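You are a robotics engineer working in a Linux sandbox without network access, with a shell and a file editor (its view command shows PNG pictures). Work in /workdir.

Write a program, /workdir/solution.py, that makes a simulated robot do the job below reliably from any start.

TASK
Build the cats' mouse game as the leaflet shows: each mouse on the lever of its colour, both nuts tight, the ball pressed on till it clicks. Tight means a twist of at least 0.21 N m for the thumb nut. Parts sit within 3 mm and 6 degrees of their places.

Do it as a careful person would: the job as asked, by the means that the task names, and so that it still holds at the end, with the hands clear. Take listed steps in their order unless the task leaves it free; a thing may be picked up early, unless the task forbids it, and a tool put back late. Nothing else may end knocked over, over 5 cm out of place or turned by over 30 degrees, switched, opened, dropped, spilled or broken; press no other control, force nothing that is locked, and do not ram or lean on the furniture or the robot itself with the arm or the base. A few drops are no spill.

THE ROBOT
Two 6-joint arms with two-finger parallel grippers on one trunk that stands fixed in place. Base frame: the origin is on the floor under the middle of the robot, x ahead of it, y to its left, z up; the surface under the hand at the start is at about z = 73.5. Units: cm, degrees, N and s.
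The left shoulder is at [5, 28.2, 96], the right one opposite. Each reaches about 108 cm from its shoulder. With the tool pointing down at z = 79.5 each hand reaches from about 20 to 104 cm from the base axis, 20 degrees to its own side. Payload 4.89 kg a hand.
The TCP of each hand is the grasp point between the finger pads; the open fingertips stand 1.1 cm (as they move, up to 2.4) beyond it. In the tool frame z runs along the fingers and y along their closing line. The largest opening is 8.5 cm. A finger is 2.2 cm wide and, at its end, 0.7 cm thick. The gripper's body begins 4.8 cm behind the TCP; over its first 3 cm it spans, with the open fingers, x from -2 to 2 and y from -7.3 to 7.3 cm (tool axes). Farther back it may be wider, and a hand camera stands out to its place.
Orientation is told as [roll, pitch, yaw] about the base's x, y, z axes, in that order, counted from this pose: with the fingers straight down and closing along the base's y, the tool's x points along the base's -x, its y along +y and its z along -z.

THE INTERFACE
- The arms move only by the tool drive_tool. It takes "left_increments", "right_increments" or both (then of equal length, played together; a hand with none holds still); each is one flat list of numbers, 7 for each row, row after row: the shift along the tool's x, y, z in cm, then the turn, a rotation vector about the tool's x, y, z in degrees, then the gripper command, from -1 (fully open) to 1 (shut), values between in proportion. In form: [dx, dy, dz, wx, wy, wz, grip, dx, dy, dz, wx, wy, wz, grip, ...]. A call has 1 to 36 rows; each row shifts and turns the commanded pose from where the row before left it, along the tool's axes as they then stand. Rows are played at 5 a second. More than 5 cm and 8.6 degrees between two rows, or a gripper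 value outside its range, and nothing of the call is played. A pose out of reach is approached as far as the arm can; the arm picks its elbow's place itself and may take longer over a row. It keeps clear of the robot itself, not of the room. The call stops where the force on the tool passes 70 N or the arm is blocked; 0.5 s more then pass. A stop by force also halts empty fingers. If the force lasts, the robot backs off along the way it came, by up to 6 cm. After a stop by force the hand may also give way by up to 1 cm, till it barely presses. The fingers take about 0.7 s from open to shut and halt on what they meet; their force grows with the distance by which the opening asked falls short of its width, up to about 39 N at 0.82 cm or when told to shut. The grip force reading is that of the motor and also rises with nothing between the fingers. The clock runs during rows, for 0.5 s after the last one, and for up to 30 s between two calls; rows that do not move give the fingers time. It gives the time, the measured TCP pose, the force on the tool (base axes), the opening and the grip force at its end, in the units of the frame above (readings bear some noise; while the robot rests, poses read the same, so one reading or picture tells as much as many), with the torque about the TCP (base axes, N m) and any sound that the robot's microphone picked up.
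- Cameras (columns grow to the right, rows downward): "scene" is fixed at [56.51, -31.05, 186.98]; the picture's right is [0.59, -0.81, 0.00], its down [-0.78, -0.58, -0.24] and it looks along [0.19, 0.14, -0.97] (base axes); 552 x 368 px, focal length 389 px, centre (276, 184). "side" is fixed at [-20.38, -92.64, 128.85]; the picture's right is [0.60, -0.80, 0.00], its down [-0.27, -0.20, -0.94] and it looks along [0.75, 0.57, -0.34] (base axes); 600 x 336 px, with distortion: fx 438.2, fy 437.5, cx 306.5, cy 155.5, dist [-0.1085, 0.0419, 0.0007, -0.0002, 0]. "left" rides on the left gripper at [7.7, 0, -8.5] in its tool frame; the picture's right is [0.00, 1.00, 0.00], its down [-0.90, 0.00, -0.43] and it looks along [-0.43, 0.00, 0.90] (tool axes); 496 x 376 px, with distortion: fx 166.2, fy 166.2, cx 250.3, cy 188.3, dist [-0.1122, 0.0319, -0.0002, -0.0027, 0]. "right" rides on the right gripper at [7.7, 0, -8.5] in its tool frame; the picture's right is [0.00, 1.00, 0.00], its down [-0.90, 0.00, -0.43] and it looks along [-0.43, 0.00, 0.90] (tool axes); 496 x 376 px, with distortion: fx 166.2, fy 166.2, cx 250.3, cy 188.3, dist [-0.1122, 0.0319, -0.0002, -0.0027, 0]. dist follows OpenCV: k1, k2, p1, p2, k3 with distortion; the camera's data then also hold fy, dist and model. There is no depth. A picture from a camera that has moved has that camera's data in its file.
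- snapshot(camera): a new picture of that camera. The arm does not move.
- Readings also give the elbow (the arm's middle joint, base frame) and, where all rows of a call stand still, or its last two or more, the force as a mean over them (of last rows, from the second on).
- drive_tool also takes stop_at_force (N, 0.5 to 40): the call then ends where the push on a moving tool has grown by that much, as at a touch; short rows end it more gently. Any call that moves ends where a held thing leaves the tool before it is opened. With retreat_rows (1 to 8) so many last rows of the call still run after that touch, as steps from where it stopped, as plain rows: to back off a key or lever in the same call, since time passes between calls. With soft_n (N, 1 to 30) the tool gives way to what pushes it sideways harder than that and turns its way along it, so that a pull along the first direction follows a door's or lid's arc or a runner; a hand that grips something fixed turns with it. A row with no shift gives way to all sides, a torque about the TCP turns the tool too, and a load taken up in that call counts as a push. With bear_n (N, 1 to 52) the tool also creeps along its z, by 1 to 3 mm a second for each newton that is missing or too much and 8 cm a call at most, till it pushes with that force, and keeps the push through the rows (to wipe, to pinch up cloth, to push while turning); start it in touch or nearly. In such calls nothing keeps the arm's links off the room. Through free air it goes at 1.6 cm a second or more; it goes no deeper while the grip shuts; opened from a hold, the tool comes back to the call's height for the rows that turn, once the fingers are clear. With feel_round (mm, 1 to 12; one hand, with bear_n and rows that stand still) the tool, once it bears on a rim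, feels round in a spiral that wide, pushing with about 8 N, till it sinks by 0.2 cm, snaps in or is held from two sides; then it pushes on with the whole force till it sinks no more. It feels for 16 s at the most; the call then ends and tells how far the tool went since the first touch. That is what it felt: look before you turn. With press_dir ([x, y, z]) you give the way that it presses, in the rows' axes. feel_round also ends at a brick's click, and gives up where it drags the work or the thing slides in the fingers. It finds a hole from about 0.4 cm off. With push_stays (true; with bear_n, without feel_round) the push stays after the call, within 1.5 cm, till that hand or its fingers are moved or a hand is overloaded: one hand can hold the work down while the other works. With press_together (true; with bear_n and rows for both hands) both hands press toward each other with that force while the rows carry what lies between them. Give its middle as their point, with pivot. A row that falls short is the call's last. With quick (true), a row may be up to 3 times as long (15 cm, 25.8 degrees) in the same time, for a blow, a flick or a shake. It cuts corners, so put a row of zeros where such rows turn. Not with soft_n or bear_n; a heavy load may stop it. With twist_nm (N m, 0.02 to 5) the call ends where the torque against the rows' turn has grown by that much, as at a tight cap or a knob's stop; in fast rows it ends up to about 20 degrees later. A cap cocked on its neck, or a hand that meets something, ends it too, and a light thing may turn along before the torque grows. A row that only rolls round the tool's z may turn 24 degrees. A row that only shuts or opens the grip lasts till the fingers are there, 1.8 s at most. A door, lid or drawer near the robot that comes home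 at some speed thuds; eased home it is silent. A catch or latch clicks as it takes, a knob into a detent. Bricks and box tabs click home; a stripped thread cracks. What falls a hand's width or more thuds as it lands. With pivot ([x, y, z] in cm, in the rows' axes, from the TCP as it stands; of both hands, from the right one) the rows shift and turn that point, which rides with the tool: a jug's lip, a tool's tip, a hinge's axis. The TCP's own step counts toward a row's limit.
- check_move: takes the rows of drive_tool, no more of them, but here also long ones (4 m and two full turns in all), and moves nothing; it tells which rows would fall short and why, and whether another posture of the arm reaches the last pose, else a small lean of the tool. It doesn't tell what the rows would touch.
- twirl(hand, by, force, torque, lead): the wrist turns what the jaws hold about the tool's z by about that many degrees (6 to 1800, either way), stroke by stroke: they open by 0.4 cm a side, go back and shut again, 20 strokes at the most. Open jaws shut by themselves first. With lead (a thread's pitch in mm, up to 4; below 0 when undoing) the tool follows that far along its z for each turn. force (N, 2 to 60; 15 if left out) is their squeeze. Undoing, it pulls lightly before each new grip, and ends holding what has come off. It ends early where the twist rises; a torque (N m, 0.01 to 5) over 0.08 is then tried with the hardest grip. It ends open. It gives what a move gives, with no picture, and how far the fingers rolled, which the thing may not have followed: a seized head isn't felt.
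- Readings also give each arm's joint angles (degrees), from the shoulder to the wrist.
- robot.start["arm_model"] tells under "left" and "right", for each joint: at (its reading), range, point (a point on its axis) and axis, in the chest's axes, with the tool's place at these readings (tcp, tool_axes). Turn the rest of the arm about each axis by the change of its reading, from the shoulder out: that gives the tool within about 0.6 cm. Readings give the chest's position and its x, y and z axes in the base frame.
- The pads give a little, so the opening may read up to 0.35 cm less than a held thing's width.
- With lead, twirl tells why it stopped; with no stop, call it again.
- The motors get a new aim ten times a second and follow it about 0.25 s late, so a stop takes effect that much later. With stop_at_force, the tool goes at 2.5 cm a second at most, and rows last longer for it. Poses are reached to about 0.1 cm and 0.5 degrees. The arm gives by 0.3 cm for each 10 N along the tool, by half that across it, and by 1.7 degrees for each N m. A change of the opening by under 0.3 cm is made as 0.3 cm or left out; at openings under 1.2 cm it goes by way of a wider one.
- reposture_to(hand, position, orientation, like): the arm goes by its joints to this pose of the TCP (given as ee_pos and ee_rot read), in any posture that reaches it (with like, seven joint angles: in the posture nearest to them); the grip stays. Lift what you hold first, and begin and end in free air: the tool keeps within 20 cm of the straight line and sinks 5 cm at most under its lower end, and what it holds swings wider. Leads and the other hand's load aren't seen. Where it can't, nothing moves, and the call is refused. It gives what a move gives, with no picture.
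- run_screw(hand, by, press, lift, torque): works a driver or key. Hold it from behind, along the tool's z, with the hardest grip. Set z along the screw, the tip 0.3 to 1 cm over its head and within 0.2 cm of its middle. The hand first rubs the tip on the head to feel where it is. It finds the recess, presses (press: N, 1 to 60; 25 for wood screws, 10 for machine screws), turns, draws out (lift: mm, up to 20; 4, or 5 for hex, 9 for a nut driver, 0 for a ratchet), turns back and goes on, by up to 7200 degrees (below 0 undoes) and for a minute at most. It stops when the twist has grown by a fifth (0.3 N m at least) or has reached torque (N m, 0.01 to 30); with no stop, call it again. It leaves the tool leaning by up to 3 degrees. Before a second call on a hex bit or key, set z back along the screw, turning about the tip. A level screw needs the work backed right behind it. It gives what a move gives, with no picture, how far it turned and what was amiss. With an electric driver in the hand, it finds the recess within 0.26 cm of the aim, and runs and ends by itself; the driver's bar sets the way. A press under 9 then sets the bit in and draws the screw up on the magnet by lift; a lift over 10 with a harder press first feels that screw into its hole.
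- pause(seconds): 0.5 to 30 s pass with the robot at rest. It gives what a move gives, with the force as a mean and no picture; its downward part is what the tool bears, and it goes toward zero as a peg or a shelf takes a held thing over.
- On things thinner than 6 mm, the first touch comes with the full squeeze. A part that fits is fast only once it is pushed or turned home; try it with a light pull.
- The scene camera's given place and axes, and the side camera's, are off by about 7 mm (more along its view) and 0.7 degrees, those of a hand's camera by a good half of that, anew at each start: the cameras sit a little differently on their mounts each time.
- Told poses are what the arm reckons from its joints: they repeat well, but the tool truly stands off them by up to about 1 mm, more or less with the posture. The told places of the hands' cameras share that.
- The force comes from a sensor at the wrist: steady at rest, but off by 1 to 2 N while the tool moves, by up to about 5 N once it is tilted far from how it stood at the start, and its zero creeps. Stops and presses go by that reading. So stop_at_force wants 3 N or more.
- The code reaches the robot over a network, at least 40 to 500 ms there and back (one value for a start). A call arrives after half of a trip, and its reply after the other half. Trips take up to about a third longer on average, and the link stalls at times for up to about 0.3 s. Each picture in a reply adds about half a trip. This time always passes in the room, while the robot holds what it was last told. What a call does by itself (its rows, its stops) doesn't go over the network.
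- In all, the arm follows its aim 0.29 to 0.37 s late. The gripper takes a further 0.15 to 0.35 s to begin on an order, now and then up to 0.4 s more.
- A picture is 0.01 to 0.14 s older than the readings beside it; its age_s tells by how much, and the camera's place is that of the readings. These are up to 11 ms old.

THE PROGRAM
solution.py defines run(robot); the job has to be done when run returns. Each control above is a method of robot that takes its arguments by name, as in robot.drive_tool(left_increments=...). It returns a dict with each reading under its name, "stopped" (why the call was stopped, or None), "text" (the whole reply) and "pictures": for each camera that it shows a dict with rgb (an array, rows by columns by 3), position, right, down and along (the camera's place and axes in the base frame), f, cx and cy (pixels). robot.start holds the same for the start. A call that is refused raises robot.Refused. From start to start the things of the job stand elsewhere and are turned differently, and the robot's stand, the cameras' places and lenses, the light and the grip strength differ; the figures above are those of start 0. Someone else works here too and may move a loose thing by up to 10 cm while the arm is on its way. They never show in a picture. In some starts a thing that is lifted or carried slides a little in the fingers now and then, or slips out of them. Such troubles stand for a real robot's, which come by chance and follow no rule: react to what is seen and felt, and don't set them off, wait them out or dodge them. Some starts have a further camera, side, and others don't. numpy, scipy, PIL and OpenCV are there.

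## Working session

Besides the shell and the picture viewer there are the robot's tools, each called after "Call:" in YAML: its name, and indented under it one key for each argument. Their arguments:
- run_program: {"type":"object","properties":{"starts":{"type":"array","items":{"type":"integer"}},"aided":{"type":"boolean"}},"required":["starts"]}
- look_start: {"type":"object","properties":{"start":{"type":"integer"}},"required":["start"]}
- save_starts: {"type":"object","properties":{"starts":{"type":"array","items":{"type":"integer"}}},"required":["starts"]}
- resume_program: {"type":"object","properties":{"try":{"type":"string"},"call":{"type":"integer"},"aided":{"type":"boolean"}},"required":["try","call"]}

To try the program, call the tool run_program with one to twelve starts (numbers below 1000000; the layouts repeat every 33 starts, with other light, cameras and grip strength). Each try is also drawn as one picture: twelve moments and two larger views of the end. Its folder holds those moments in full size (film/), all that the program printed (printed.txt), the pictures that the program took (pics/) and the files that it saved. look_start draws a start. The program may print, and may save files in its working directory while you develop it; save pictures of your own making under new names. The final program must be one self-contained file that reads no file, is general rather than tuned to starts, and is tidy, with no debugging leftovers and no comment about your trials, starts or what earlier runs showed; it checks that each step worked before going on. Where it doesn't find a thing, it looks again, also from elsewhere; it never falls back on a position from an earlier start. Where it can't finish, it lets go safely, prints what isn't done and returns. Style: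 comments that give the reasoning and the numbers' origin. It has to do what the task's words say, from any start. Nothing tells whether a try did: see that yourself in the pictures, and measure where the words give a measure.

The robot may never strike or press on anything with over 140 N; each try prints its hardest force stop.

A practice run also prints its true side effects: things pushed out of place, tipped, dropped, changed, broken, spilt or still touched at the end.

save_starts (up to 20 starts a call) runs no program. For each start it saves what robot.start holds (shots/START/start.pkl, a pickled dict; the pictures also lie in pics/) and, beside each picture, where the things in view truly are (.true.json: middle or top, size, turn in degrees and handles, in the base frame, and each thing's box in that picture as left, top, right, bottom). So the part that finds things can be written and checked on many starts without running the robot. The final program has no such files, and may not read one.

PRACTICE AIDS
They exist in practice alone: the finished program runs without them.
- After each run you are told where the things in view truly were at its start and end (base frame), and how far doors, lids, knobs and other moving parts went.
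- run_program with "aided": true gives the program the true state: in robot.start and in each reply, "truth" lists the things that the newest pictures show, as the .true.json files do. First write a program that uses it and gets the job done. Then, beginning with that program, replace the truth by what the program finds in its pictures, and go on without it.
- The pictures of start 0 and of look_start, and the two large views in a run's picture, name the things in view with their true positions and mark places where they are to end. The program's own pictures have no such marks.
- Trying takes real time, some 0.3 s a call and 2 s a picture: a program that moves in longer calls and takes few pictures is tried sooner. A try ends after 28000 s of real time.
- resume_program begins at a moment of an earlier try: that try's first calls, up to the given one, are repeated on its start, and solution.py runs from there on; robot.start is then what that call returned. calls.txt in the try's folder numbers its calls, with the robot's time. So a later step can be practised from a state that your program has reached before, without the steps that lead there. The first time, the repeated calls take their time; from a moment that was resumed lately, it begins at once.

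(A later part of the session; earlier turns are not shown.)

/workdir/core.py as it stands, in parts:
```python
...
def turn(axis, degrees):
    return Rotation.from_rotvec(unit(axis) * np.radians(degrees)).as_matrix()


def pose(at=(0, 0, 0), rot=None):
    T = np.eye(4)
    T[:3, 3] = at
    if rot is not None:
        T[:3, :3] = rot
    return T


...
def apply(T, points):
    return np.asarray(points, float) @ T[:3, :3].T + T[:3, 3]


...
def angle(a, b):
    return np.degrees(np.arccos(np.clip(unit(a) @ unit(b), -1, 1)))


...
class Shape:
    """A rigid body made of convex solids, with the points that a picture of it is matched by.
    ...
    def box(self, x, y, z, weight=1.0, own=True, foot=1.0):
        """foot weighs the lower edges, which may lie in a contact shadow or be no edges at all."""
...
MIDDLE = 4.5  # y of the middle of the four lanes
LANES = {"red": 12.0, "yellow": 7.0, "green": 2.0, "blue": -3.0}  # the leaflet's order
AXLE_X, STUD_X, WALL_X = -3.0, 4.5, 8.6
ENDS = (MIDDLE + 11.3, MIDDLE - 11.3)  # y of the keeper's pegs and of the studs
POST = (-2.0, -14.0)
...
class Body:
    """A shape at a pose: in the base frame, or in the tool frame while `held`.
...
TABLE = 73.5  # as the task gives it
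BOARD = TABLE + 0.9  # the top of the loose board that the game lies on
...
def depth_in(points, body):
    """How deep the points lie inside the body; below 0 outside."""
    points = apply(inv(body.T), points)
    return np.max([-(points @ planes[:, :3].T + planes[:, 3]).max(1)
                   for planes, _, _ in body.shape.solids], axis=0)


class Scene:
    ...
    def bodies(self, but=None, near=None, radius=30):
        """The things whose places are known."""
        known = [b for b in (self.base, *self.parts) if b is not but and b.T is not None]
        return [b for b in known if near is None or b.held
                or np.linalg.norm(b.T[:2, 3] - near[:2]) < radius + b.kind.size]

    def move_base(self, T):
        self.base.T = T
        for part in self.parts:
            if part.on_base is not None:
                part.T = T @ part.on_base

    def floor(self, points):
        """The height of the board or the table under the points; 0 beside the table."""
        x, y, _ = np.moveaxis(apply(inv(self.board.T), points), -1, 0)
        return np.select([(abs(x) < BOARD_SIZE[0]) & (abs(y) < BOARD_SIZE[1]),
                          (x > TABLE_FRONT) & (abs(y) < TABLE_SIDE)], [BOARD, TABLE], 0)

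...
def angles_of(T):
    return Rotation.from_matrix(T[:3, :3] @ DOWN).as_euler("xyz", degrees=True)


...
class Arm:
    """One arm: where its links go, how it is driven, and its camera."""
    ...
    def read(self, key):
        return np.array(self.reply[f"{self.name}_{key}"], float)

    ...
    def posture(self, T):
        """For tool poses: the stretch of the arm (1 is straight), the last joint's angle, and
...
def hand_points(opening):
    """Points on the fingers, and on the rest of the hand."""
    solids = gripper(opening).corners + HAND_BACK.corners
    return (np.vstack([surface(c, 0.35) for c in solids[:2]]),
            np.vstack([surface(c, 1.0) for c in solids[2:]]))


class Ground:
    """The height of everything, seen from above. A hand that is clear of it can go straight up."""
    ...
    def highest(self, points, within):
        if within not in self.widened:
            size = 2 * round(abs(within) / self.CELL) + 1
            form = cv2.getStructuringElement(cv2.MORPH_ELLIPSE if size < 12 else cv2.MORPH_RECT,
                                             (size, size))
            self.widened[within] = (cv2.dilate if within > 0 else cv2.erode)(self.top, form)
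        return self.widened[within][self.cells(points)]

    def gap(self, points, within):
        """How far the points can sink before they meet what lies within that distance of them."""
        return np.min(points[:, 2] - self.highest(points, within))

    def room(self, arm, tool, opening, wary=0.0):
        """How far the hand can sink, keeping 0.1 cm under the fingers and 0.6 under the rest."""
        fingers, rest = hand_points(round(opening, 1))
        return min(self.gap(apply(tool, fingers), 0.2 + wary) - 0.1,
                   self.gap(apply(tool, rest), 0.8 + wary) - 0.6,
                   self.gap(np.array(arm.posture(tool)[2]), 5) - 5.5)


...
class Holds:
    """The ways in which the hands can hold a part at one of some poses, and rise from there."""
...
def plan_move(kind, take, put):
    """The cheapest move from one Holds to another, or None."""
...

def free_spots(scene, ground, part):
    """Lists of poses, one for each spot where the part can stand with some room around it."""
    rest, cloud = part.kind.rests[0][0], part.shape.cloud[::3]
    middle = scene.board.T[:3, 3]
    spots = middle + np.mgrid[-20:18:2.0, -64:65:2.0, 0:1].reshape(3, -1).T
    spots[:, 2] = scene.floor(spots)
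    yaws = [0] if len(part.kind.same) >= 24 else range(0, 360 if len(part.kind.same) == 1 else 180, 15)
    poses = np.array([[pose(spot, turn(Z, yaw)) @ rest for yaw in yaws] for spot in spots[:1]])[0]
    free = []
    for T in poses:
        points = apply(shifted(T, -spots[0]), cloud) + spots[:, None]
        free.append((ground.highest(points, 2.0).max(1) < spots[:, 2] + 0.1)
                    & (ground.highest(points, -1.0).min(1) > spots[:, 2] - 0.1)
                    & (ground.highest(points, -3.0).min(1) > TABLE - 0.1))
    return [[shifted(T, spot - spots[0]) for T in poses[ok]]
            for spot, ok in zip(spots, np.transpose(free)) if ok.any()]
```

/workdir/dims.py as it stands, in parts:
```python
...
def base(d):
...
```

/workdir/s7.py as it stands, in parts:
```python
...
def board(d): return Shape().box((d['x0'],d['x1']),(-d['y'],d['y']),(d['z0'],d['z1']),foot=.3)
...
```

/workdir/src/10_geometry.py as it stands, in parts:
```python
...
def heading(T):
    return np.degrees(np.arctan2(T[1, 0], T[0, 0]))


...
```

View /workdir/start0/pics/000_scene.png

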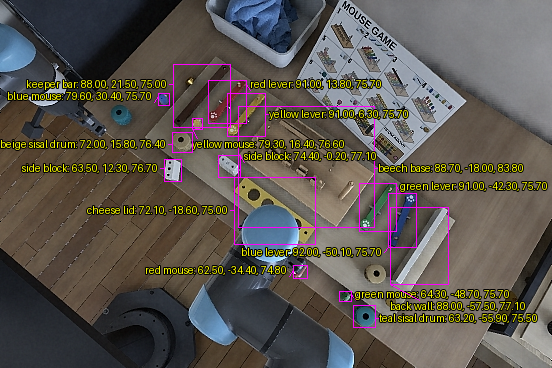

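View /workdir/tmp/leaf_a.png

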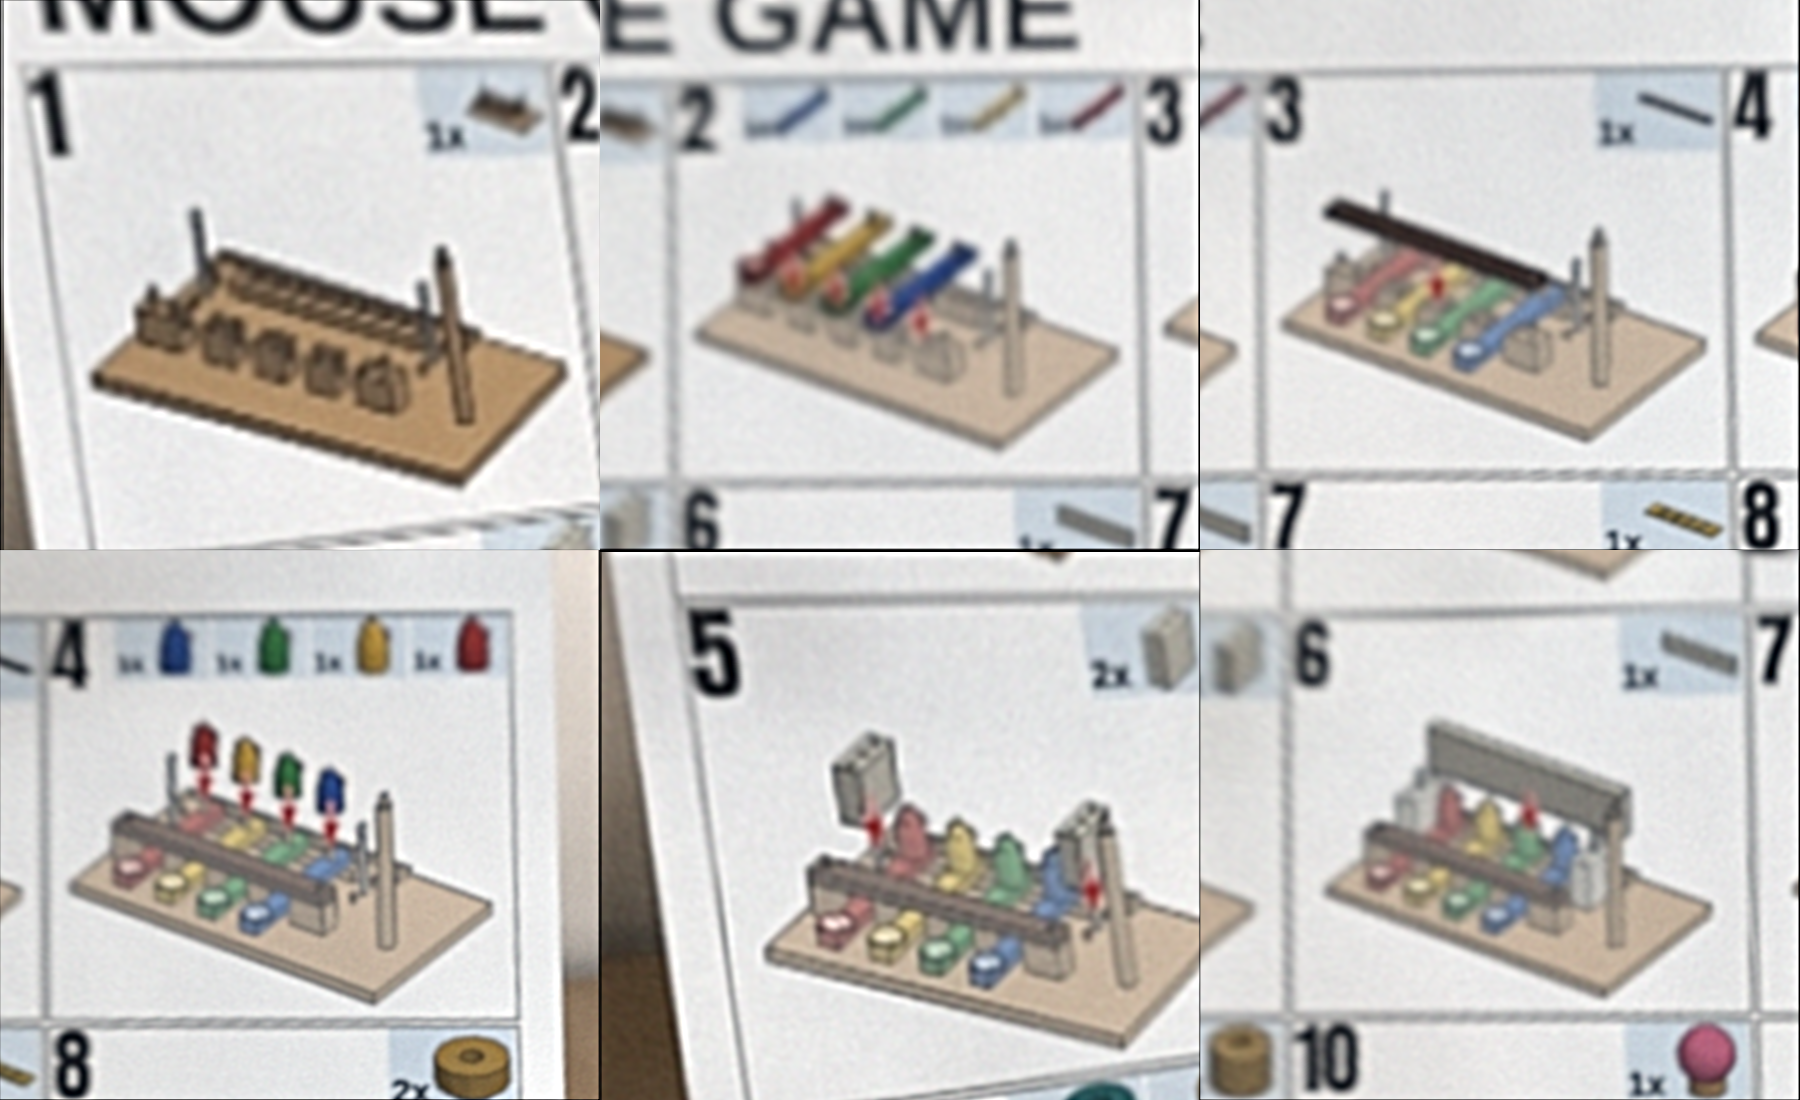

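View /workdir/tmp/leaf_b.png

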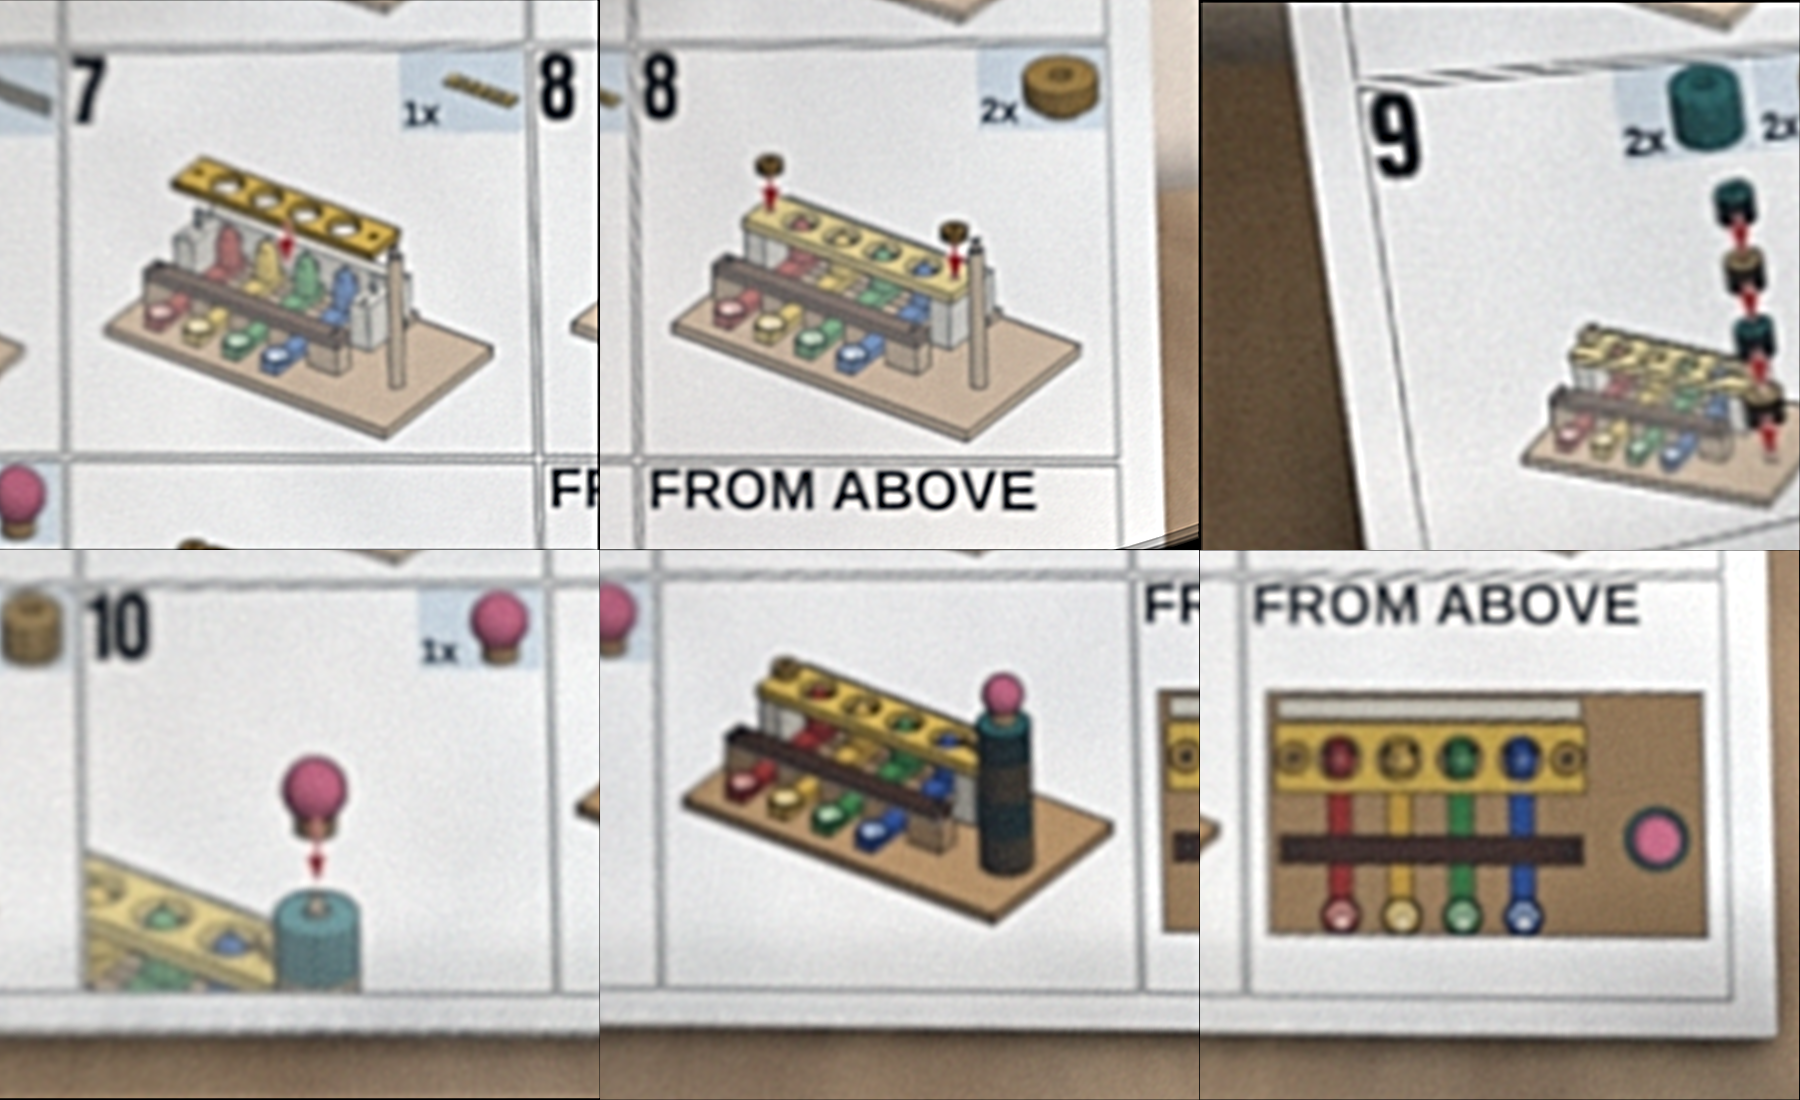

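```bash
cd /workdir && cat things.py ortho.py sheet.py dims.py exp.sh build.sh; python3 things.py 0; ls runs/008_start2 runs/008_start2/pics | head -40; cat shots/0/pics/*scene.true.json | head -c 2500
```

```text
import json,glob,sys
def things(i):
    names={}
    for f in glob.glob(f'/workdir/shots/{i}/pics/*.true.json'):
        for t in json.load(open(f))['things']:
            names[(t['name'],tuple(t['centre']))]=t
    return [names[k] for k in sorted(names)]
if __name__=='__main__':
    for i in sys.argv[1:]:
        print('---',i)
        for t in things(i): print(t['name'].ljust(18),t['centre'],t['size'],t['yaw'],t['tilt'],t['foot_top_z'],{k:v for k,v in t.items() if k not in('name','centre','size','yaw','tilt','foot_top_z','box')})
import numpy as np,cv2,pickle
from geo import *
def ortho(p,o,a,b,ra,rb,S=40,label='',gain=None):
    """picture of the plane o + s*a + t*b; s runs right, t runs up"""
    s,t=np.meshgrid(np.arange(ra[0],ra[1],1/S),np.arange(rb[1],rb[0],-1/S))
    G=np.array(o)+s[...,None]*np.array(a)+t[...,None]*np.array(b)
    uv=proj(p,G).reshape(*s.shape,2).astype(np.float32)
    im=cv2.remap(p['rgb'],uv[...,0],uv[...,1],cv2.INTER_CUBIC).astype(float)
    lo,hi=np.percentile(im[im.sum(2)>0],[1,99.7]) if im.any() else (0,1)
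    im=np.ascontiguousarray(np.clip((im-lo)/(hi-lo)*235+15,0,255).astype(np.uint8)[:,:,::-1])
    ov=im.copy()
    for k in range(int(np.ceil(ra[0])),int(ra[1])+1):
        x=int(round((k-ra[0])*S)); cv2.line(ov,(x,0),(x,im.shape[0]),(255,255,0),1)
    for k in range(int(np.ceil(rb[0])),int(rb[1])+1):
        y=int(round((rb[1]-k)*S)); cv2.line(ov,(0,y),(im.shape[1],y),(255,255,0),1)
    im=cv2.addWeighted(im,.75,ov,.25,0)
    for k in range(int(np.ceil(ra[0])),int(ra[1])+1): cv2.putText(im,str(k),(int((k-ra[0])*S)+2,im.shape[0]-4),0,.4,(0,0,255),1)
    for k in range(int(np.ceil(rb[0])),int(rb[1])+1): cv2.putText(im,str(k),(2,int((rb[1]-k)*S)-2),0,.4,(0,0,255),1)
    cv2.putText(im,label,(30,18),0,.6,(0,255,255),2)
    return im
def stack(rows,name):
    W=max(sum(i.shape[1] for i in r) for r in rows); out=[]
    for r in rows:
        H=max(i.shape[0] for i in r)
        x=np.hstack([np.pad(i,((0,H-i.shape[0]),(0,0),(0,0))) for i in r]); out.append(np.pad(x,((0,4),(0,W-x.shape[1]),(0,0))))
    cv2.imwrite(f'/workdir/tmp/{name}.png',np.vstack(out))
import pickle,cv2,numpy as np,sys
def load(run):
    L=pickle.load(open(f'/workdir/runs/{run}/log.pkl','rb')); out=[]; st=None
    for c,r in L:
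        if c=='state': st=r
        else: p=dict(r['pictures'][c]); p['state']=st; p['hand']=c; out.append(p)
    return out
def sheet(P,ids,name,scale=1.0,cols=3,crop=(0,0,496,290),gamma=0.8):
    ims=[]
    for i in ids:
        x0,y0,x1,y1=crop
        im=P[i]['rgb'][y0:y1,x0:x1,::-1]
        im=cv2.resize(im,None,fx=scale,fy=scale,interpolation=cv2.INTER_CUBIC)
        im=np.ascontiguousarray((255*(im/255.)**gamma).astype(np.uint8))
        cv2.putText(im,str(i),(5,20),0,0.7,(0,255,255),2); ims.append(im)
    while len(ims)%cols: ims.append(np.zeros_like(ims[0]))
    cv2.imwrite(f'/workdir/tmp/{name}.png',np.vstack([np.hstack(ims[k:k+cols]) for k in range(0,len(ims),cols)]))
from core import *
def upright(x,y,z=0): return pose((x,y,z))
def base(d):
    s=Shape()
    s.box((-d['px'],d['px']),(-d['py'],d['py']),(0,d['pz']),foot=0.3)
    c=d['mid']
    spans=[(c+k*5-d['bw'],c+k*5+d['bw']) for k in(-1,0,1)]+[(c+d['e0'],c+d['e1']),(c-d['e1'],c-d['e0'])]
    for y in spans:
        for x in((d['bx']-d['bo'],d['bx']-d['bi']),(d['bx']+d['bi'],d['bx']+d['bo'])): s.box(x,y,(1.2,d['bz']),foot=0)
    for k in(-1,1):
        s.lathe([(d['kr'],4.4),(d['kr'],d['kz'])],upright(d['bx'],c+k*d['ky']),foot=0)
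        s.lathe([(d['sr'],1.2),(d['sr'],d['sz'])],upright(d['sx'],c+k*d['sy']),foot=0)
        s.lathe([(d['tr'],d['sz']),(d['tr'],d['tz'])],upright(d['sx'],c+k*d['sy']),foot=0)
        for j in(-1,1): s.lathe([(d['dr'],1.2),(d['dr'],d['dz'])],upright(d['sx']+j*d['dx'],c+k*d['sy']),foot=0)
        s.box((d['w1'],d['w2']),sorted((c+k*d['wy0'],c+k*d['wy1'])),(1.2,d['wz']),foot=0)
    s.box((d['r0'],d['r1']),(c-d['ry'],c+d['ry']),(1.2,d['rz']),foot=0)
    s.box((d['w0'],d['w1']),(c-d['wy'],c+d['wy']),(1.2,d['wz']),foot=0)
    s.box((d['w2'],d['w3']),(c-d['wy1'],c+d['wy1']),(1.2,d['wz']),foot=0)
    s.lathe([(d['Pr'],1.2),(d['Pr'],d['Pz'])],upright(d['Px'],d['Py']),foot=0)
    s.lathe([(d['Qr'],d['Pz']),(d['Qr'],d['Qz'])],upright(d['Px'],d['Py']),foot=0)
    return s
D={}
D['base']=dict(px=10,py=18,pz=1.2,mid=4.4,bw=1.4,e0=8.6,e1=12.5,bx=-3,bo=1.2,bi=.45,bz=4.4,kr=.4,kz=6.0,ky=11.2,sr=.3,sz=8,tr=.4,tz=9.5,sx=4.5,sy=11.2,dr=.25,dz=2.2,dx=1.8,
 w0=7.1,w1=7.6,w2=9.5,w3=10,wy=9.5,wy0=12.6,wy1=13.1,wz=2.2,r0=5.4,r1=6.6,ry=9.5,rz=2.7,Pr=.7,Pz=17.5,Px=-2,Py=-14,Qr=.4,Qz=18.8)
def lid(d):
    s=Shape().box((-d['x'],d['x']),(-d['y'],d['y']),(0,d['z']),foot=.3)
    for y in(-7.5,-2.5,2.5,7.5): s.hole((0,y*d['pitch']/5,d['z']),d['R'])
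    for y in(-1,1): s.hole((0,y*d['hy'],d['z']),d['r'])
    return s
D['lid']=dict(x=2.8,y=12.8,z=1.2,R=1.8,r=.5,hy=11.2,pitch=5)
def overlay(view,bodies,scale=3,crop=None,others=()):
    im=cv2.resize(view.rgb[:,:,::-1],None,fx=scale,fy=scale,interpolation=cv2.INTER_CUBIC)
    im=np.ascontiguousarray(np.clip(im*(215./np.percentile(view.rgb,98)),0,255).astype(np.uint8)); allp=[]
    for b in bodies:
        rows=outline(b,view,[*bodies,*others]); uv=view.project(apply(b.pose_in(view),rows[:,:3])); allp.append(uv)
        for p in (uv+.5)*scale-.5: cv2.circle(im,(int(p[0]*16),int(p[1]*16)),12,(255,0,255),-1,cv2.LINE_AA,4)
    if crop is None: return im
    if isinstance(crop,int):
        a=np.vstack(allp)
        if not len(a): return im[:10,:10]
        crop=(*np.maximum(a.min(0)-crop,0),*(a.max(0)+crop))
    x0,y0,x1,y1=[int(v*scale) for v in crop]; return im[y0:y1,x0:x1]
def refine(make,d,body,views,others=(),blurs=(1.5,1,.7,.7),fixed=(),also=(),cameras=()):
    for blur in blurs:
        body.shape=make(d); fit([body,*also],views,others,(blur,),cameras)
        names=[k for k in d if k not in fixed]; s0=body.shape
        # index rows through the weight-free copies
        Js=[];rs=[];ws=[]
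        alt=[]
        for k in names:
            e=dict(d);e[k]+=1e-5; s=make(e)
            if s.edges.shape!=s0.edges.shape or s.skin.shape!=s0.skin.shape: e[k]-=2e-5; s=make(e); sg=-1
            else: sg=1
            alt.append(sg*np.r_[s.edges[:,:3]-s0.edges[:,:3],s.skin[:,:3]-s0.skin[:,:3]]/1e-5)
        alt=np.array(alt)
        from scipy.spatial import cKDTree
        tree=cKDTree(np.r_[s0.edges[:,:3],s0.skin[:,:3]])
        for v in views:
            rows=outline(body,v,[*also,*others])
            if len(rows)<4: continue
            t=Trace(body,v,rows,np.ceil(2*blur+1)); gap,w,pts,slope=t.residuals(blur); T=body.pose_in(v)
            idx=tree.query(rows[:,:3])[1]
            J=np.einsum('kni,ni->nk',alt[:,idx],slope@T[:3,:3])
            Js.append(np.c_[J,slope,np.radians(np.cross(pts-T[:3,3],slope))]);rs.append(gap);ws.append(w)
        J=np.vstack(Js);r=np.concatenate(rs);w=np.concatenate(ws)
        N=(J.T*w)@J+np.diag(np.r_[np.full(len(names),1/.3**2),body.slack**-2.]); x=np.linalg.solve(N,(J.T*w)@r); sd=np.sqrt(np.diag(np.linalg.inv(N)))
        for k,dx in zip(names,x): d[k]+=1.3*dx
    body.shape=make(d)
    print(' '.join(f'{k}={d[k]:.2f}'+('?' if s>.03 else '') for k,s in zip(names,sd)),'| rms',round(np.sqrt(np.average(r*r,weights=w)),2),'sup',round(body.support,2),np.round(body.T[:3,3],2),round(heading(body.T),2),round(angle(body.T[:3,2],Z),1))
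def lever(d):
    s=Shape().box((d['x0'],d['x1']),(-d['y'],d['y']),(0,d['z']),foot=.3)
    s.lathe([(d['R'],d['z']),(d['R'],d['pz'])],upright(d['px'],0))
    s.lathe([(d['r'],d['z']),(d['r'],d['gz'])],upright(d['gx'],0),own=False,foot=0)
    s.lathe([(d['ar'],-d['al']),(d['ar'],d['al'])],pose((d['ax'],0,d['az']),turn(X,90)),own=False)
    return s
D['lever']=dict(x0=-8,x1=8.3,y=.9,z=1.2,R=1.5,pz=1.7,px=-6.8,r=.3,gz=2.7,gx=6.7,ar=.3,al=2.1,ax=-1,az=.6)
def block(d):
    s=Shape().box((-d['x'],d['x']),(-d['y'],d['y']),(0,d['z']),foot=.3)
    s.hole((0,0,d['z']),d['R'])
    for x in(-1,1): s.hole((x*d['hx'],0,d['z']),d['r'])
    return s
D['block']=dict(x=2.8,y=1.2,z=5.5,R=.45,r=.35,hx=1.8)
def wall(d): return Shape().box((-d['x'],d['x']),(-d['y'],d['y']),(0,d['z']),foot=.3)
D['wall']=dict(x=.8,y=12.5,z=5.5)
def keeper(d):
    s=Shape().box((-d['x'],d['x']),(-d['y'],d['y']),(0,d['z']),foot=.3)
    for y in(-1,1): s.hole((0,y*d['hy'],d['z']),d['r'])
    return s
D['keeper']=dict(x=1.2,y=12.5,z=1.2,r=.45,hy=11.3)
def drum(d): return Shape().lathe([(d['R'],0),(d['R'],d['z'])],foot=.3).hole((0,0,d['z']),d['r'])
D['drum']=dict(R=2.6,z=4,r=.85); D['nut']=dict(R=1.3,z=1.0,r=.4)
def pads(d):
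    s=Shape()
    for k in(-1,1): s.box((d['x0'],d['x1']),sorted((k*d['y0']+d['c'],k*d['y1']+d['c'])),(d['z0'],d['z1']),foot=0)
    return s
D['pads']=dict(x0=-1.1,x1=1.1,y0=4.25,y1=5.0,z0=-2.3,z1=1.06,c=0)
def mouse(d):
    s=Shape().lathe([(d['r0'],0),(d['r1'],1.2),(d['r2'],2.2),(d['r3'],2.8),(d['r4'],3.4),(d['r5'],3.9),(d['r6'],4.3),(.2,d['z'])],foot=.3)
    return s
D['mouse']=dict(r0=1.28,r1=1.3,r2=1.3,r3=1.2,r4=1.0,r5=.75,r6=.45,z=4.55)
def ball(d):
    a=np.radians(np.linspace(-42,90,13))
    s=Shape().lathe(np.c_[d['R']*np.cos(a),d['R']*np.sin(a)],foot=0)
    return s.lathe([(d['r'],-d['l']),(d['r'],-1.4)],own=False)
D['ball']=dict(R=1.98,r=1.35,l=3.0)
#!/bin/bash
# exp.sh file : solution.py = core + experiment
cd /workdir && ./build.sh && cat core.py $1 > solution.py && python3 -m py_compile solution.py && wc -l solution.py
#!/bin/bash
cd /workdir; cat src/*.py > core.py
--- 0
back wall          [88.0, -57.5, 77.1] [25.0, 1.6, 5.5] 0.0 0 [74.4, 79.9] {}
beech base         [88.7, -18.0, 83.8] [36.0, 20.0, 18.8] -90.0 0 [74.4, 93.2] {}
beige sisal drum   [72.0, 15.8, 76.4] [5.2, 5.2, 4.0] -180.0 0 [74.4, 78.4] {}
blue lever         [92.0, -50.1, 75.7] [4.2, 16.6, 2.7] 102.0 0 [74.4, 77.1] {}
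blue mouse         [79.6, 30.4, 75.7] [2.7, 2.7, 4.5] -68.0 0 [73.5, 78.0] {}
cheese lid         [72.1, -18.6, 75.0] [25.6, 5.6, 1.2] -90.0 0 [74.4, 75.6] {}
green lever        [91.0, -42.3, 75.7] [4.2, 16.6, 2.7] -90.0 0 [74.4, 77.1] {}
green mouse        [64.3, -48.7, 75.7] [2.7, 2.7, 4.5] 166.0 0 [73.5, 78.0] {}
keeper bar         [88.0, 21.5, 75.0] [25.0, 2.4, 1.2] 0.0 0 [74.4, 75.6] {}
red lever          [91.0, 13.8, 75.7] [4.2, 16.6, 2.7] -90.0 0 [74.4, 77.1] {}
red mouse          [62.5, -34.4, 74.8] [2.7, 2.7, 4.5] -85.0 92 [72.8, 76.8] {}
side block         [63.5, 12.3, 76.7] [2.4, 5.6, 5.5] 120.0 9 [73.5, 79.9] {}
side block         [74.4, -0.2, 77.1] [2.4, 5.6, 5.5] 0.0 0 [74.4, 79.9] {}
teal sisal drum    [63.2, -55.9, 75.5] [5.2, 5.2, 4.0] 96.0 0 [73.5, 77.5] {}
yellow lever       [91.0, 6.3, 75.7] [4.2, 16.6, 2.7] -90.0 0 [74.4, 77.1] {}
yellow mouse       [79.3, 16.4, 76.6] [2.7, 2.7, 4.5] 163.0 0 [74.4, 78.9] {}
runs/008_start2:
calls.txt
film
film.png
pics
printed.txt
solution.py

runs/008_start2/pics:
000_left.json
000_left.png
000_right.json
000_right.png
000_scene.json
000_scene.png
000_side.json
000_side.png
006_left.json
006_left.png
009_left.json
009_left.png
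013_left.json
013_left.png
016_left.json
016_left.png
020_left.json
020_left.png
023_left.json
023_left.png
027_left.json
027_left.png
030_left.json
030_left.png
034_left.json
034_left.png
038_left.json
038_left.png
043_right.json
043_right.png
046_right.json
{"time_s": 0.0, "things": [{"name": "beech base", "centre": [88.7, -18.0, 83.8], "size": [36.0, 20.0, 18.8], "yaw": -90.0, "tilt": 0, "foot_top_z": [74.4, 93.2], "box": [238, 106, 374, 227]}, {"name": "red lever", "centre": [91.0, 13.8, 75.7], "size": [4.2, 16.6, 2.7], "yaw": -90.0, "tilt": 0, "foot_top_z": [74.4, 77.1], "box": [208, 80, 246, 123]}, {"name": "red mouse", "centre": [62.5, -34.4, 74.8], "size": [2.7, 2.7, 4.5], "yaw": -85.0, "tilt": 92, "foot_top_z": [72.8, 76.8], "box": [293, 265, 307, 278]}, {"name": "yellow lever", "centre": [91.0, 6.3, 75.7], "size": [4.2, 16.6, 2.7], "yaw": -90.0, "tilt": 0, "foot_top_z": [74.4, 77.1], "box": [227, 93, 265, 136]}, {"name": "yellow mouse", "centre": [79.3, 16.4, 76.6], "size": [2.7, 2.7, 4.5], "yaw": 163.0, "tilt": 0, "foot_top_z": [74.4, 78.9], "box": [192, 118, 202, 129]}, {"name": "green lever", "centre": [91.0, -42.3, 75.7], "size": [4.2, 16.6, 2.7], "yaw": -90.0, "tilt": 0, "foot_top_z": [74.4, 77.1], "box": [359, 183, 396, 231]}, {"name": "green mouse", "centre": [64.3, -48.7, 75.7], "size": [2.7, 2.7, 4.5], "yaw": 166.0, "tilt": 0, "foot_top_z": [73.5, 78.0], "box": [339, 291, 351, 301]}, {"name": "blue lever", "centre": [92.0, -50.1, 75.7], "size": [4.2, 16.6, 2.7], "yaw": 102.0, "tilt": 0, "foot_top_z": [74.4, 77.1], "box": [388, 193, 416, 247]}, {"name": "blue mouse", "centre": [79.6, 30.4, 75.7], "size": [2.7, 2.7, 4.5], "yaw": -68.0, "tilt": 0, "foot_top_z": [73.5, 78.0], "box": [158, 93, 169, 105]}, {"name": "keeper bar", "centre": [88.0, 21.5, 75.0],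 "size": [25.0, 2.4, 1.2], "yaw": 0.0, "tilt": 0, "foot_top_z": [74.4, 75.6], "box": [173, 64, 230, 127]}, {"name": "back wall", "centre": [88.0, -57.5, 77.1], "size": [25.0, 1.6, 5.5], "yaw": 0.0, "tilt": 0, "foot_top_z": [74.4, 79.9], "box": [390, 207, 448, 284]}, {"name": "side block", "centre": [63.5, 12.3, 76.7], "size": [2.4, 5.6, 5.5], "yaw": 120.0, "tilt": 9, "foot_top_z": [73.5, 79.9], "box": [164, 159, 181, 181]}, {"name": "side block", "centre": [74.4, -0.2, 77.1], "size": [2.4, 5.6, 5.5], "yaw": 0.0, "tilt": 0, "foot_top_z": [74.4, 79.9], "box": [218, 155, 240, 177]}, {"name": "cheese lid", "centre": [72.1, -18.6, 75.0], "size": [25.6, 5.6, 1.2], "yaw": -90.0, "tilt": 0, "foot_top_z": [74.4, 75.6], "box": [234, 177, 315, 244]}, {"name": "beige sisal drum", "centre": [72.0, 15.8, 76.4], "size": [5.2, 5.2, 4.0], "yaw": -180.0, "tilt": 0, "foot_top_z": [74.4, 78.4], "box": [172, 132, 192, 152]}, {"name": "teal sisal drum", "centre": [63
```

```bash
cd /workdir && python3 - <<'E'
import re
s=open('src/60_plan.py').read()
s=s[:s.index('def free_spots')]
s+='''def free_spots(scene, ground, part):
    """Lists of poses, one for each spot where the part can stand with some room around it."""
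    kind = part.kind
    spots = scene.board.T[:3, 3] + np.mgrid[-20:18:2.0, -64:65:2.0, 0:1].reshape(3, -1).T
    spots[:, 2] = scene.floor(spots)
    yaws = [0] if len(kind.same) >= 24 else range(0, 360 if len(kind.same) == 1 else 180, 15)
    poses = np.array([pose(rot=turn(Z, yaw)) @ kind.rests[0][0] for yaw in yaws])
    free = []
    for T in poses:
        points = apply(T, part.shape.cloud[::3]) + spots[:, None]
        free.append((ground.highest(points, 2.0).max(1) < spots[:, 2] + 0.1)
                    & (ground.highest(points, -1.0).min(1) > spots[:, 2] - 0.1)
                    & (ground.highest(points, -3.0).min(1) > TABLE - 0.1))
    return [pose(spot) @ poses[ok] for spot, ok in zip(spots, np.transpose(free)) if ok.any()]


def plan_rest(arms, scene, ground, part, take, onward=None, tries=14):
    """The best move that stands the part upright on a free spot; one from which it can go on
    to the Holds `onward`, if that is given."""
    aim = part.centre if onward is None else (part.centre + onward.poses[0, :3, 3]) / 2
    spots = free_spots(scene, ground, part)
    places = np.reshape([poses[0][:3, 3] for poses in spots], (-1, 3))
    # Spots on the way are tried first, and those that leave the hands room.
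    worth = np.linalg.norm(places - aim, axis=1) / 25 + (ground.highest(places, 5) > BOARD + 1)
    best, least = None, np.inf
    for count in range(min(tries, len(spots))):
        k = np.argmin(worth)
        there = Holds(arms, part.kind, spots[k], ground, 5)
        move = plan_move(part.kind, take, there)
        if move:
            cost = move.cost + np.linalg.norm(places[k] - aim) / 25
            if onward and cost < least:
                then = plan_move(part.kind, Holds(arms, part.kind, [move.goal], ground, 5), onward)
                cost += 2 * then.cost if then else 50
            if cost < least:
                best, least = move._replace(cost=cost), cost
        if least < 50 and count > 2:
            break
        worth += 2 * (np.linalg.norm(places - places[k], axis=1) < 9)
    return best
'''
open('src/60_plan.py','w').write(s)
E
cat > src/65_steps.py <<'E'
# ----------------------------------------------------------------------------------------------
# The leaflet's steps 2 to 10.
# ----------------------------------------------------------------------------------------------

# at: the part's origin on the base; entry: how far above that it first meets its peg or slot.
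Step = namedtuple("Step", "sort colour at entry")

STEPS = [
    *(Step("lever", colour, (AXLE_X + 1.3, y, 2.75), 1.8) for colour, y in LANES.items()),
    Step("keeper", "brown", (AXLE_X, MIDDLE, 5.15), 1.5),
    *(Step("mouse", colour, (STUD_X, y, 3.8), 1.55) for colour, y in LANES.items()),
    *(Step("block", "white", (STUD_X, y, 3.95), 7.95) for y in ENDS),
    Step("wall", "white", (WALL_X, MIDDLE, 3.95), 0.95),
    Step("lid", "cheese", (STUD_X, MIDDLE, 7.3), 2.45),
    *(Step("nut", "brass", (STUD_X, y, 8.55), 1.25) for y in ENDS),
    *(Step("drum", colour, (*POST, 3.2 + 4 * k), 17.5 - 4 * k)
      for k, colour in enumerate(("beige", "teal", "beige", "teal"))),
    Step("ball", "pink", (*POST, 20.14), 1.4),
]
E
./build.sh; cat > p1.py <<'E'
from core import *
import pickle,sys,time
np.set_printoptions(precision=1,suppress=True,linewidth=200)
class R: start=pickle.load(open('shots/0/start.pkl','rb'))
arms=[Arm(R,'left'),Arm(R,'right')]
def load(s):
    Ts,_,_=pickle.load(open(f'tmp/scene{s}.pkl','rb')); S=Scene()
    for b,T in zip((S.board,S.base,*S.parts),Ts): b.T=T
    return S
def tell(m):
    if m is None: return 'NONE'
    a,b=m.start@m.grip,m.goal@m.grip
    return f"{m.arm.name[0]}{m.cost:.1f}[{angle(a[:3,2],-Z):.0f}/{angles_of(a)[2]:.0f}>{angle(b[:3,2],-Z):.0f}/{angles_of(b)[2]:.0f}]"
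for s in map(int,sys.argv[1:]):
    S=load(s); t0=time.time(); out=[]
    goal=pose((81,S.base.T[1,3],BOARD))
    swept=Body(Shape().box((-12,10+S.base.T[0,3]-81),(-20,20),(-1,3)),goal)
    G=Ground(S,S.base); m=plan_move(S.base.kind,Holds(arms,S.base.kind,[S.base.T],Ground(S),4),Holds(arms,S.base.kind,[goal],G,4)); out.append('base '+tell(m))
    for p in S.parts:
        if depth_in(apply(p.T,p.shape.cloud),swept).max()>0:
            G=Ground(S,p); take=Holds(arms,p.kind,[p.T],G,5)
            m=plan_rest(arms,S,Ground(S,p,[swept]),p,take); out.append(f'clear {p.name} '+tell(m)+(f'{m.goal[:2,3]}' if m else ''))
            if m: p.T=m.goal
    S.move_base(goal)
    for st in STEPS:
        p=[p for p in S.parts if (p.sort,p.colour)==st[:2] and p.on_base is None][0]
        G=Ground(S,p); seat=goal@pose(st.at)
        put=Holds(arms,p.kind,[seat],G,st.entry+1,steepest=1 if p.sort=='nut' else 56); take=Holds(arms,p.kind,[p.T],G,5)
        m=plan_move(p.kind,take,put) if p.lean<6 else None; txt=f'{p.sort} '
        if not m:
            r=plan_rest(arms,S,G,p,take,put); txt+=f'lean{p.lean:.0f} via '+tell(r)+' '
            if r: m=plan_move(p.kind,Holds(arms,p.kind,[r.goal],G,5),put)
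        out.append(txt+tell(m)); p.on_base=pose(st.at); p.T=seat
    print(s,f'{time.time()-t0:.0f}s','; '.join(out),flush=True)
E
timeout 550 python3 p1.py 2 4
```

```text
2 6s base NONE; clear cheese lid r2.2[0/90>0/-0][ 82.9 -53.1]; clear teal drum r0.9[18/0>0/-0][ 76.9 -29.1]; clear white block l0.3[0/-0>0/-0][80.9 22.9]; clear white block l0.8[0/-0>0/45][80.9 30.9]; clear pink ball l3.7[40/-2>35/60][74.9 20.9]; lever l1.2[5/-0>5/0]; lever l1.1[10/-0>10/0]; lever r0.9[10/0>10/0]; lever r1.0[5/-1>5/0]; keeper lean18 via NONE NONE; mouse r1.6[11/60>15/60]; mouse r1.8[10/19>10/15]; mouse r1.6[5/-81>5/-75]; mouse l1.2[10/-76>10/-75]; block l0.7[0/-0>0/-90]; block l1.9[20/45>20/-90]; wall lean0 via r50.4[0/-0>0/30] NONE; lid r0.9[0/-0>0/90]; nut lean0 via r4.4[25/-12>25/0] l0.1[0/-45>0/-0]; nut lean11 via l51.6[16/-4>5/-30] NONE; drum l2.6[50/15>50/15]; drum l2.3[45/3>45/-30]; drum lean12 via r5.3[12/-4>0/0] r2.2[40/-15>40/90]; drum r0.0[0/-0>0/15]; ball r0.5[10/60>10/15]
4 4s base NONE; clear cheese lid r2.2[0/90>0/-0][ 78.  -48.2]; clear white block l0.3[0/0>0/-0][74.  27.8]; clear pink ball r0.7[0/16>0/-60][ 78.  -28.2]; lever l0.0[0/-0>0/0]; lever l0.0[0/-0>0/0]; lever r0.1[0/-0>0/0]; lever lean0 via NONE NONE; keeper l0.2[0/-0>0/-90]; mouse r3.0[35/-16>35/15]; mouse l0.8[5/-43>5/-45]; mouse r0.8[5/55>5/60]; mouse l0.7[5/-73>5/-75]; block l0.3[0/-0>0/-90]; block lean90 via r3.5[50/25>40/-0] r0.2[0/-0>0/90]; wall lean0 via r6.7[30/-3>30/15] l1.7[0/15>0/-90]; lid r1.7[15/-0>15/90]; nut lean0 via r2.6[15/-8>15/30] l0.0[0/-0>0/-0]; nut lean0 via l4.8[35/27>35/-15] r0.0[0/-0>0/-0]; drum r2.6[50/35>50/15]; drum l2.3[45/-34>45/-30]; drum lean14 via l5.3[4/-10>10/0] l2.2[35/0>35/-15]; drum lean12 via l2.1[2/-26>10/-0] l0.6[10/-0>10/-30]; ball r0.0[0/-0>0/15]
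```

```bash
cd /workdir && sed -i 's/Holds(arms,S.base.kind,\[S.base.T\],Ground(S),4)/Holds(arms,S.base.kind,[S.base.T],G,4)/' p1.py && python3 - <<'E'
s=open('p1.py').read()
s=s.replace("        out.append(txt+tell(m)); p.on_base","        if not m: txt+=f' @{p.centre} take {np.isfinite(take.bounds).sum(1)} {[sum(take.best(a,g)[0]<99 for g in range(len(take.grips))) for a in (0,1)]} put {np.isfinite(put.bounds).sum(1)} {[sum(put.best(a,g)[0]<99 for g in range(len(take.grips))) for a in (0,1)]}'\n        if not m or m.cost>3: out.append(txt+tell(m))\n        p.on_base")
s=s.replace("out.append(f'clear {p.name} '+tell(m)+(f'{m.goal[:2,3]}' if m else ''))","out.append(f'clear {p.sort} '+(f'{m.cost:.0f}' if m else 'NONE'))").replace("print(s,f'{time.time()-t0:.0f}s',","print(s,f'{time.time()-t0:.0f}s',f'y={goal[1,3]:.0f}',")
open('p1.py','w').write(s)
E
(timeout 550 python3 p1.py 2 3 4 8 9 10 > tmp/a.txt & timeout 550 python3 p1.py 14 17 18 22 25 31 > tmp/b.txt; wait; cat tmp/a.txt tmp/b.txt)
```

```text
2 7s y=-3 base r0.5[10/-0>10/0]; clear lid 2; clear drum 1; clear block 0; clear block 1; clear ball 4; keeper lean18 via NONE  @[93.8 38.1 74.8] take [0 0] [0, 0] put [230 230] [np.int64(86), np.int64(86)]NONE; wall lean0 via r50.4[0/-0>0/30]  @[ 92.8 -42.6  77.1] take [ 0 78] [0, np.int64(78)] put [120 108] [np.int64(2), 0]NONE; nut lean11 via l51.6[16/-4>5/-30]  @[70.5 38.6 74.3] take [290 136] [np.int64(46), 0] put [ 0 10] [0, np.int64(10)]NONE
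3 6s y=-13 base r0.0[0/0>0/0]; clear lid NONE; clear block 0; clear ball 0; lid lean0 via NONE  @[ 72.1 -13.7  75. ] take [230 230] [0, 0] put [180 230] [np.int64(40), np.int64(86)]NONE
4 4s y=2 base l0.2[0/-0>0/0]; clear lid 2; clear block 0; clear ball 1; lever lean0 via NONE  @[ 90.8 -29.9  75.7] take [ 0 65] [0, 0] put [68 70] [np.int64(21), np.int64(21)]NONE
8 2s y=-18 base r0.0[0/-0>0/0]; clear lid 2; clear mouse 0
9 5s y=-3 base r0.0[0/0>0/0]; clear lid 2; clear block 1; clear ball 3; lever lean0 via NONE  @[ 95.1 -36.7  75.7] take [ 0 55] [0, 0] put [60 75] [np.int64(16), np.int64(21)]NONE
10 2s y=-18 base r0.0[0/-0>0/0]; clear lid 3; lid l3.6[25/-0>25/90]
14 9s y=-8 base r0.3[5/0>5/0]; clear lid NONE; clear block 1; clear block 3; clear mouse 1; lid lean0 via NONE  @[77.1 -8.6 75. ] take [230 230] [0, 0] put [220 230] [np.int64(76), np.int64(86)]NONE
17 3s y=-18 base r0.0[0/-0>0/0]; clear lid 2; clear block 1; clear block 1; clear ball 3; clear mouse 1; lever lean0 via NONE  @[ 95.9 -49.9  75.7] take [ 0 55] [0, 0] put [35 85] [0, np.int64(21)]NONE
18 5s y=-13 base r0.0[0/-0>0/0]; clear lid 2; clear ball 3; lever lean0 via l50.2[0/-1>0/-0]  @[89.4 31.4 75.7] take [75  0] [np.int64(27), 0] put [69 70] [np.int64(21), np.int64(21)]NONE; nut lean0 via l50.2[0/15>0/-30]  @[77.7 37.9 74.2] take [230  20] [np.int64(94), 0] put [ 0 10] [0, np.int64(10)]NONE
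22 4s y=-18 base r0.0[0/0>0/0]; clear lid 2; clear block 1; clear ball 3; lever lean0 via NONE  @[90.9 13.6 75.7] take [55 20] [0, 0] put [60 75] [np.int64(16), np.int64(21)]NONE; block lean0 via l10.7[30/30>30/-15] r3.7[30/165>30/90]
25 4s y=-3 base r0.0[0/0>0/0]; clear lid 5; clear block 0
31 5s y=2 base l0.8[10/-0>10/0]; clear lid 2; clear block 2; clear block 1; clear ball 4; clear mouse 1; wall lean0 via r50.4[0/-0>0/45]  @[ 92.8 -37.6  77.1] take [ 0 78] [0, np.int64(78)] put [138  72] [np.int64(12), 0]NONE; nut lean8 via r50.8[3/-0>5/0]  @[ 77.3 -38.6  75.1] take [ 18 270] [0, np.int64(106)] put [10  0] [np.int64(10), 0]NONE; nut lean0 via l50.2[0/22>0/45]  @[87.8 55.4 74.2] take [230   0] [np.int64(94), 0] put [ 0 10] [0, np.int64(10)]NONE
```

```bash
cd /workdir && cat > p2.py <<'E'
exec(open('p1.py').read().split('for s in map')[0])
for s,col in((4,'blue'),(9,'blue'),(17,'blue'),(22,'red')):
    S=load(s); p=[p for p in S.parts if p.sort=='lever' and p.colour==col][0]
    print(s,p.T[:3,3],heading(p.T),p.lean,[(b.name,b.centre,round(heading(b.T))) for b in S.bodies(p,p.centre,2) if b.sort!='base'])
    G=Ground(S,p); H=Holds(arms,p.kind,[p.T],G,5); a=int(np.argmax(np.isfinite(H.bounds).sum(1)))
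    for g in np.argsort(H.bounds[a])[:12:5]:
        tool=H.tools[0,g]; f,r=hand_points(2.6); print('  ',angles_of(tool),G.gap(apply(tool,f),.2),G.gap(apply(tool,r),.8),G.gap(np.array(arms[a].posture(tool)[2]),5))
E
python3 p2.py
```

```text
4 [ 90.9 -29.9  74.4] -0.240511024738391 0.061658929687287 [('white wall', array([ 90. , -34.8,  77.1]), 87), ('green lever', array([ 90.9, -22.5,  75.7]), 0)]
   [-0.  -0.1 -0.2] 0.7464957457138013 -0.5031555039019366 21.631912563909452
   [-0.  -5.1 -0.2] 0.05204422805708475 -1.2879854814553937 20.231738702703936
   [ -0.  -10.1  -0.2] -0.038918029428259615 -1.5005190506896326 19.067519242698225
9 [ 95.1 -36.7  74.4] -5.887637355533022 0.03206168491318454 [('white wall', array([ 88.1, -42.6,  77.1]), 90), ('green lever', array([ 91. , -27.5,  75.7]), 0)]
   [ 0.  -5.  -5.9] 0.0640441727402532 -1.1582739721471427 20.242227897308354
   [  0.  -10.   -5.9] -0.02694110300556929 -1.2480382856911945 18.7720322986341
   [  0.  -15.   -5.9] -0.11374855513598447 -1.1927790681643273 17.56273193950014
17 [ 95.9 -49.9  74.4] -0.035508454473418716 0.018091116787836183 [('white wall', array([ 94.9, -56.2,  77.1]), 99), ('green lever', array([ 93.6, -42. ,  75.7]), -18)]
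   [  0. -10.  -0.] -0.04756160671483656 -1.1306190421688171 19.12823559361253
   [  0. -15.  -0.] -0.1344120902862187 -1.187918243322386 17.808212783385216
   [ 0. -5. -0.] 0.04346023651397957 -1.1639937834158474 20.26540347694467
22 [90.9 13.6 74.4] -0.1251434833384543 0.06990546758117401 [('yellow lever', array([91. ,  6.2, 75.7]), 0)]
   [ 0.  -5.1 -0.1] 0.0811237548926016 3.4921787792379035 21.223036985156313
   [  0.  -10.1  -0.1] -0.009843655799855355 3.287557940807929 20.071571927384966
   [  0.  -15.1  -0.1] -0.09663009576314607 3.062019518953022 18.73735679039072
```

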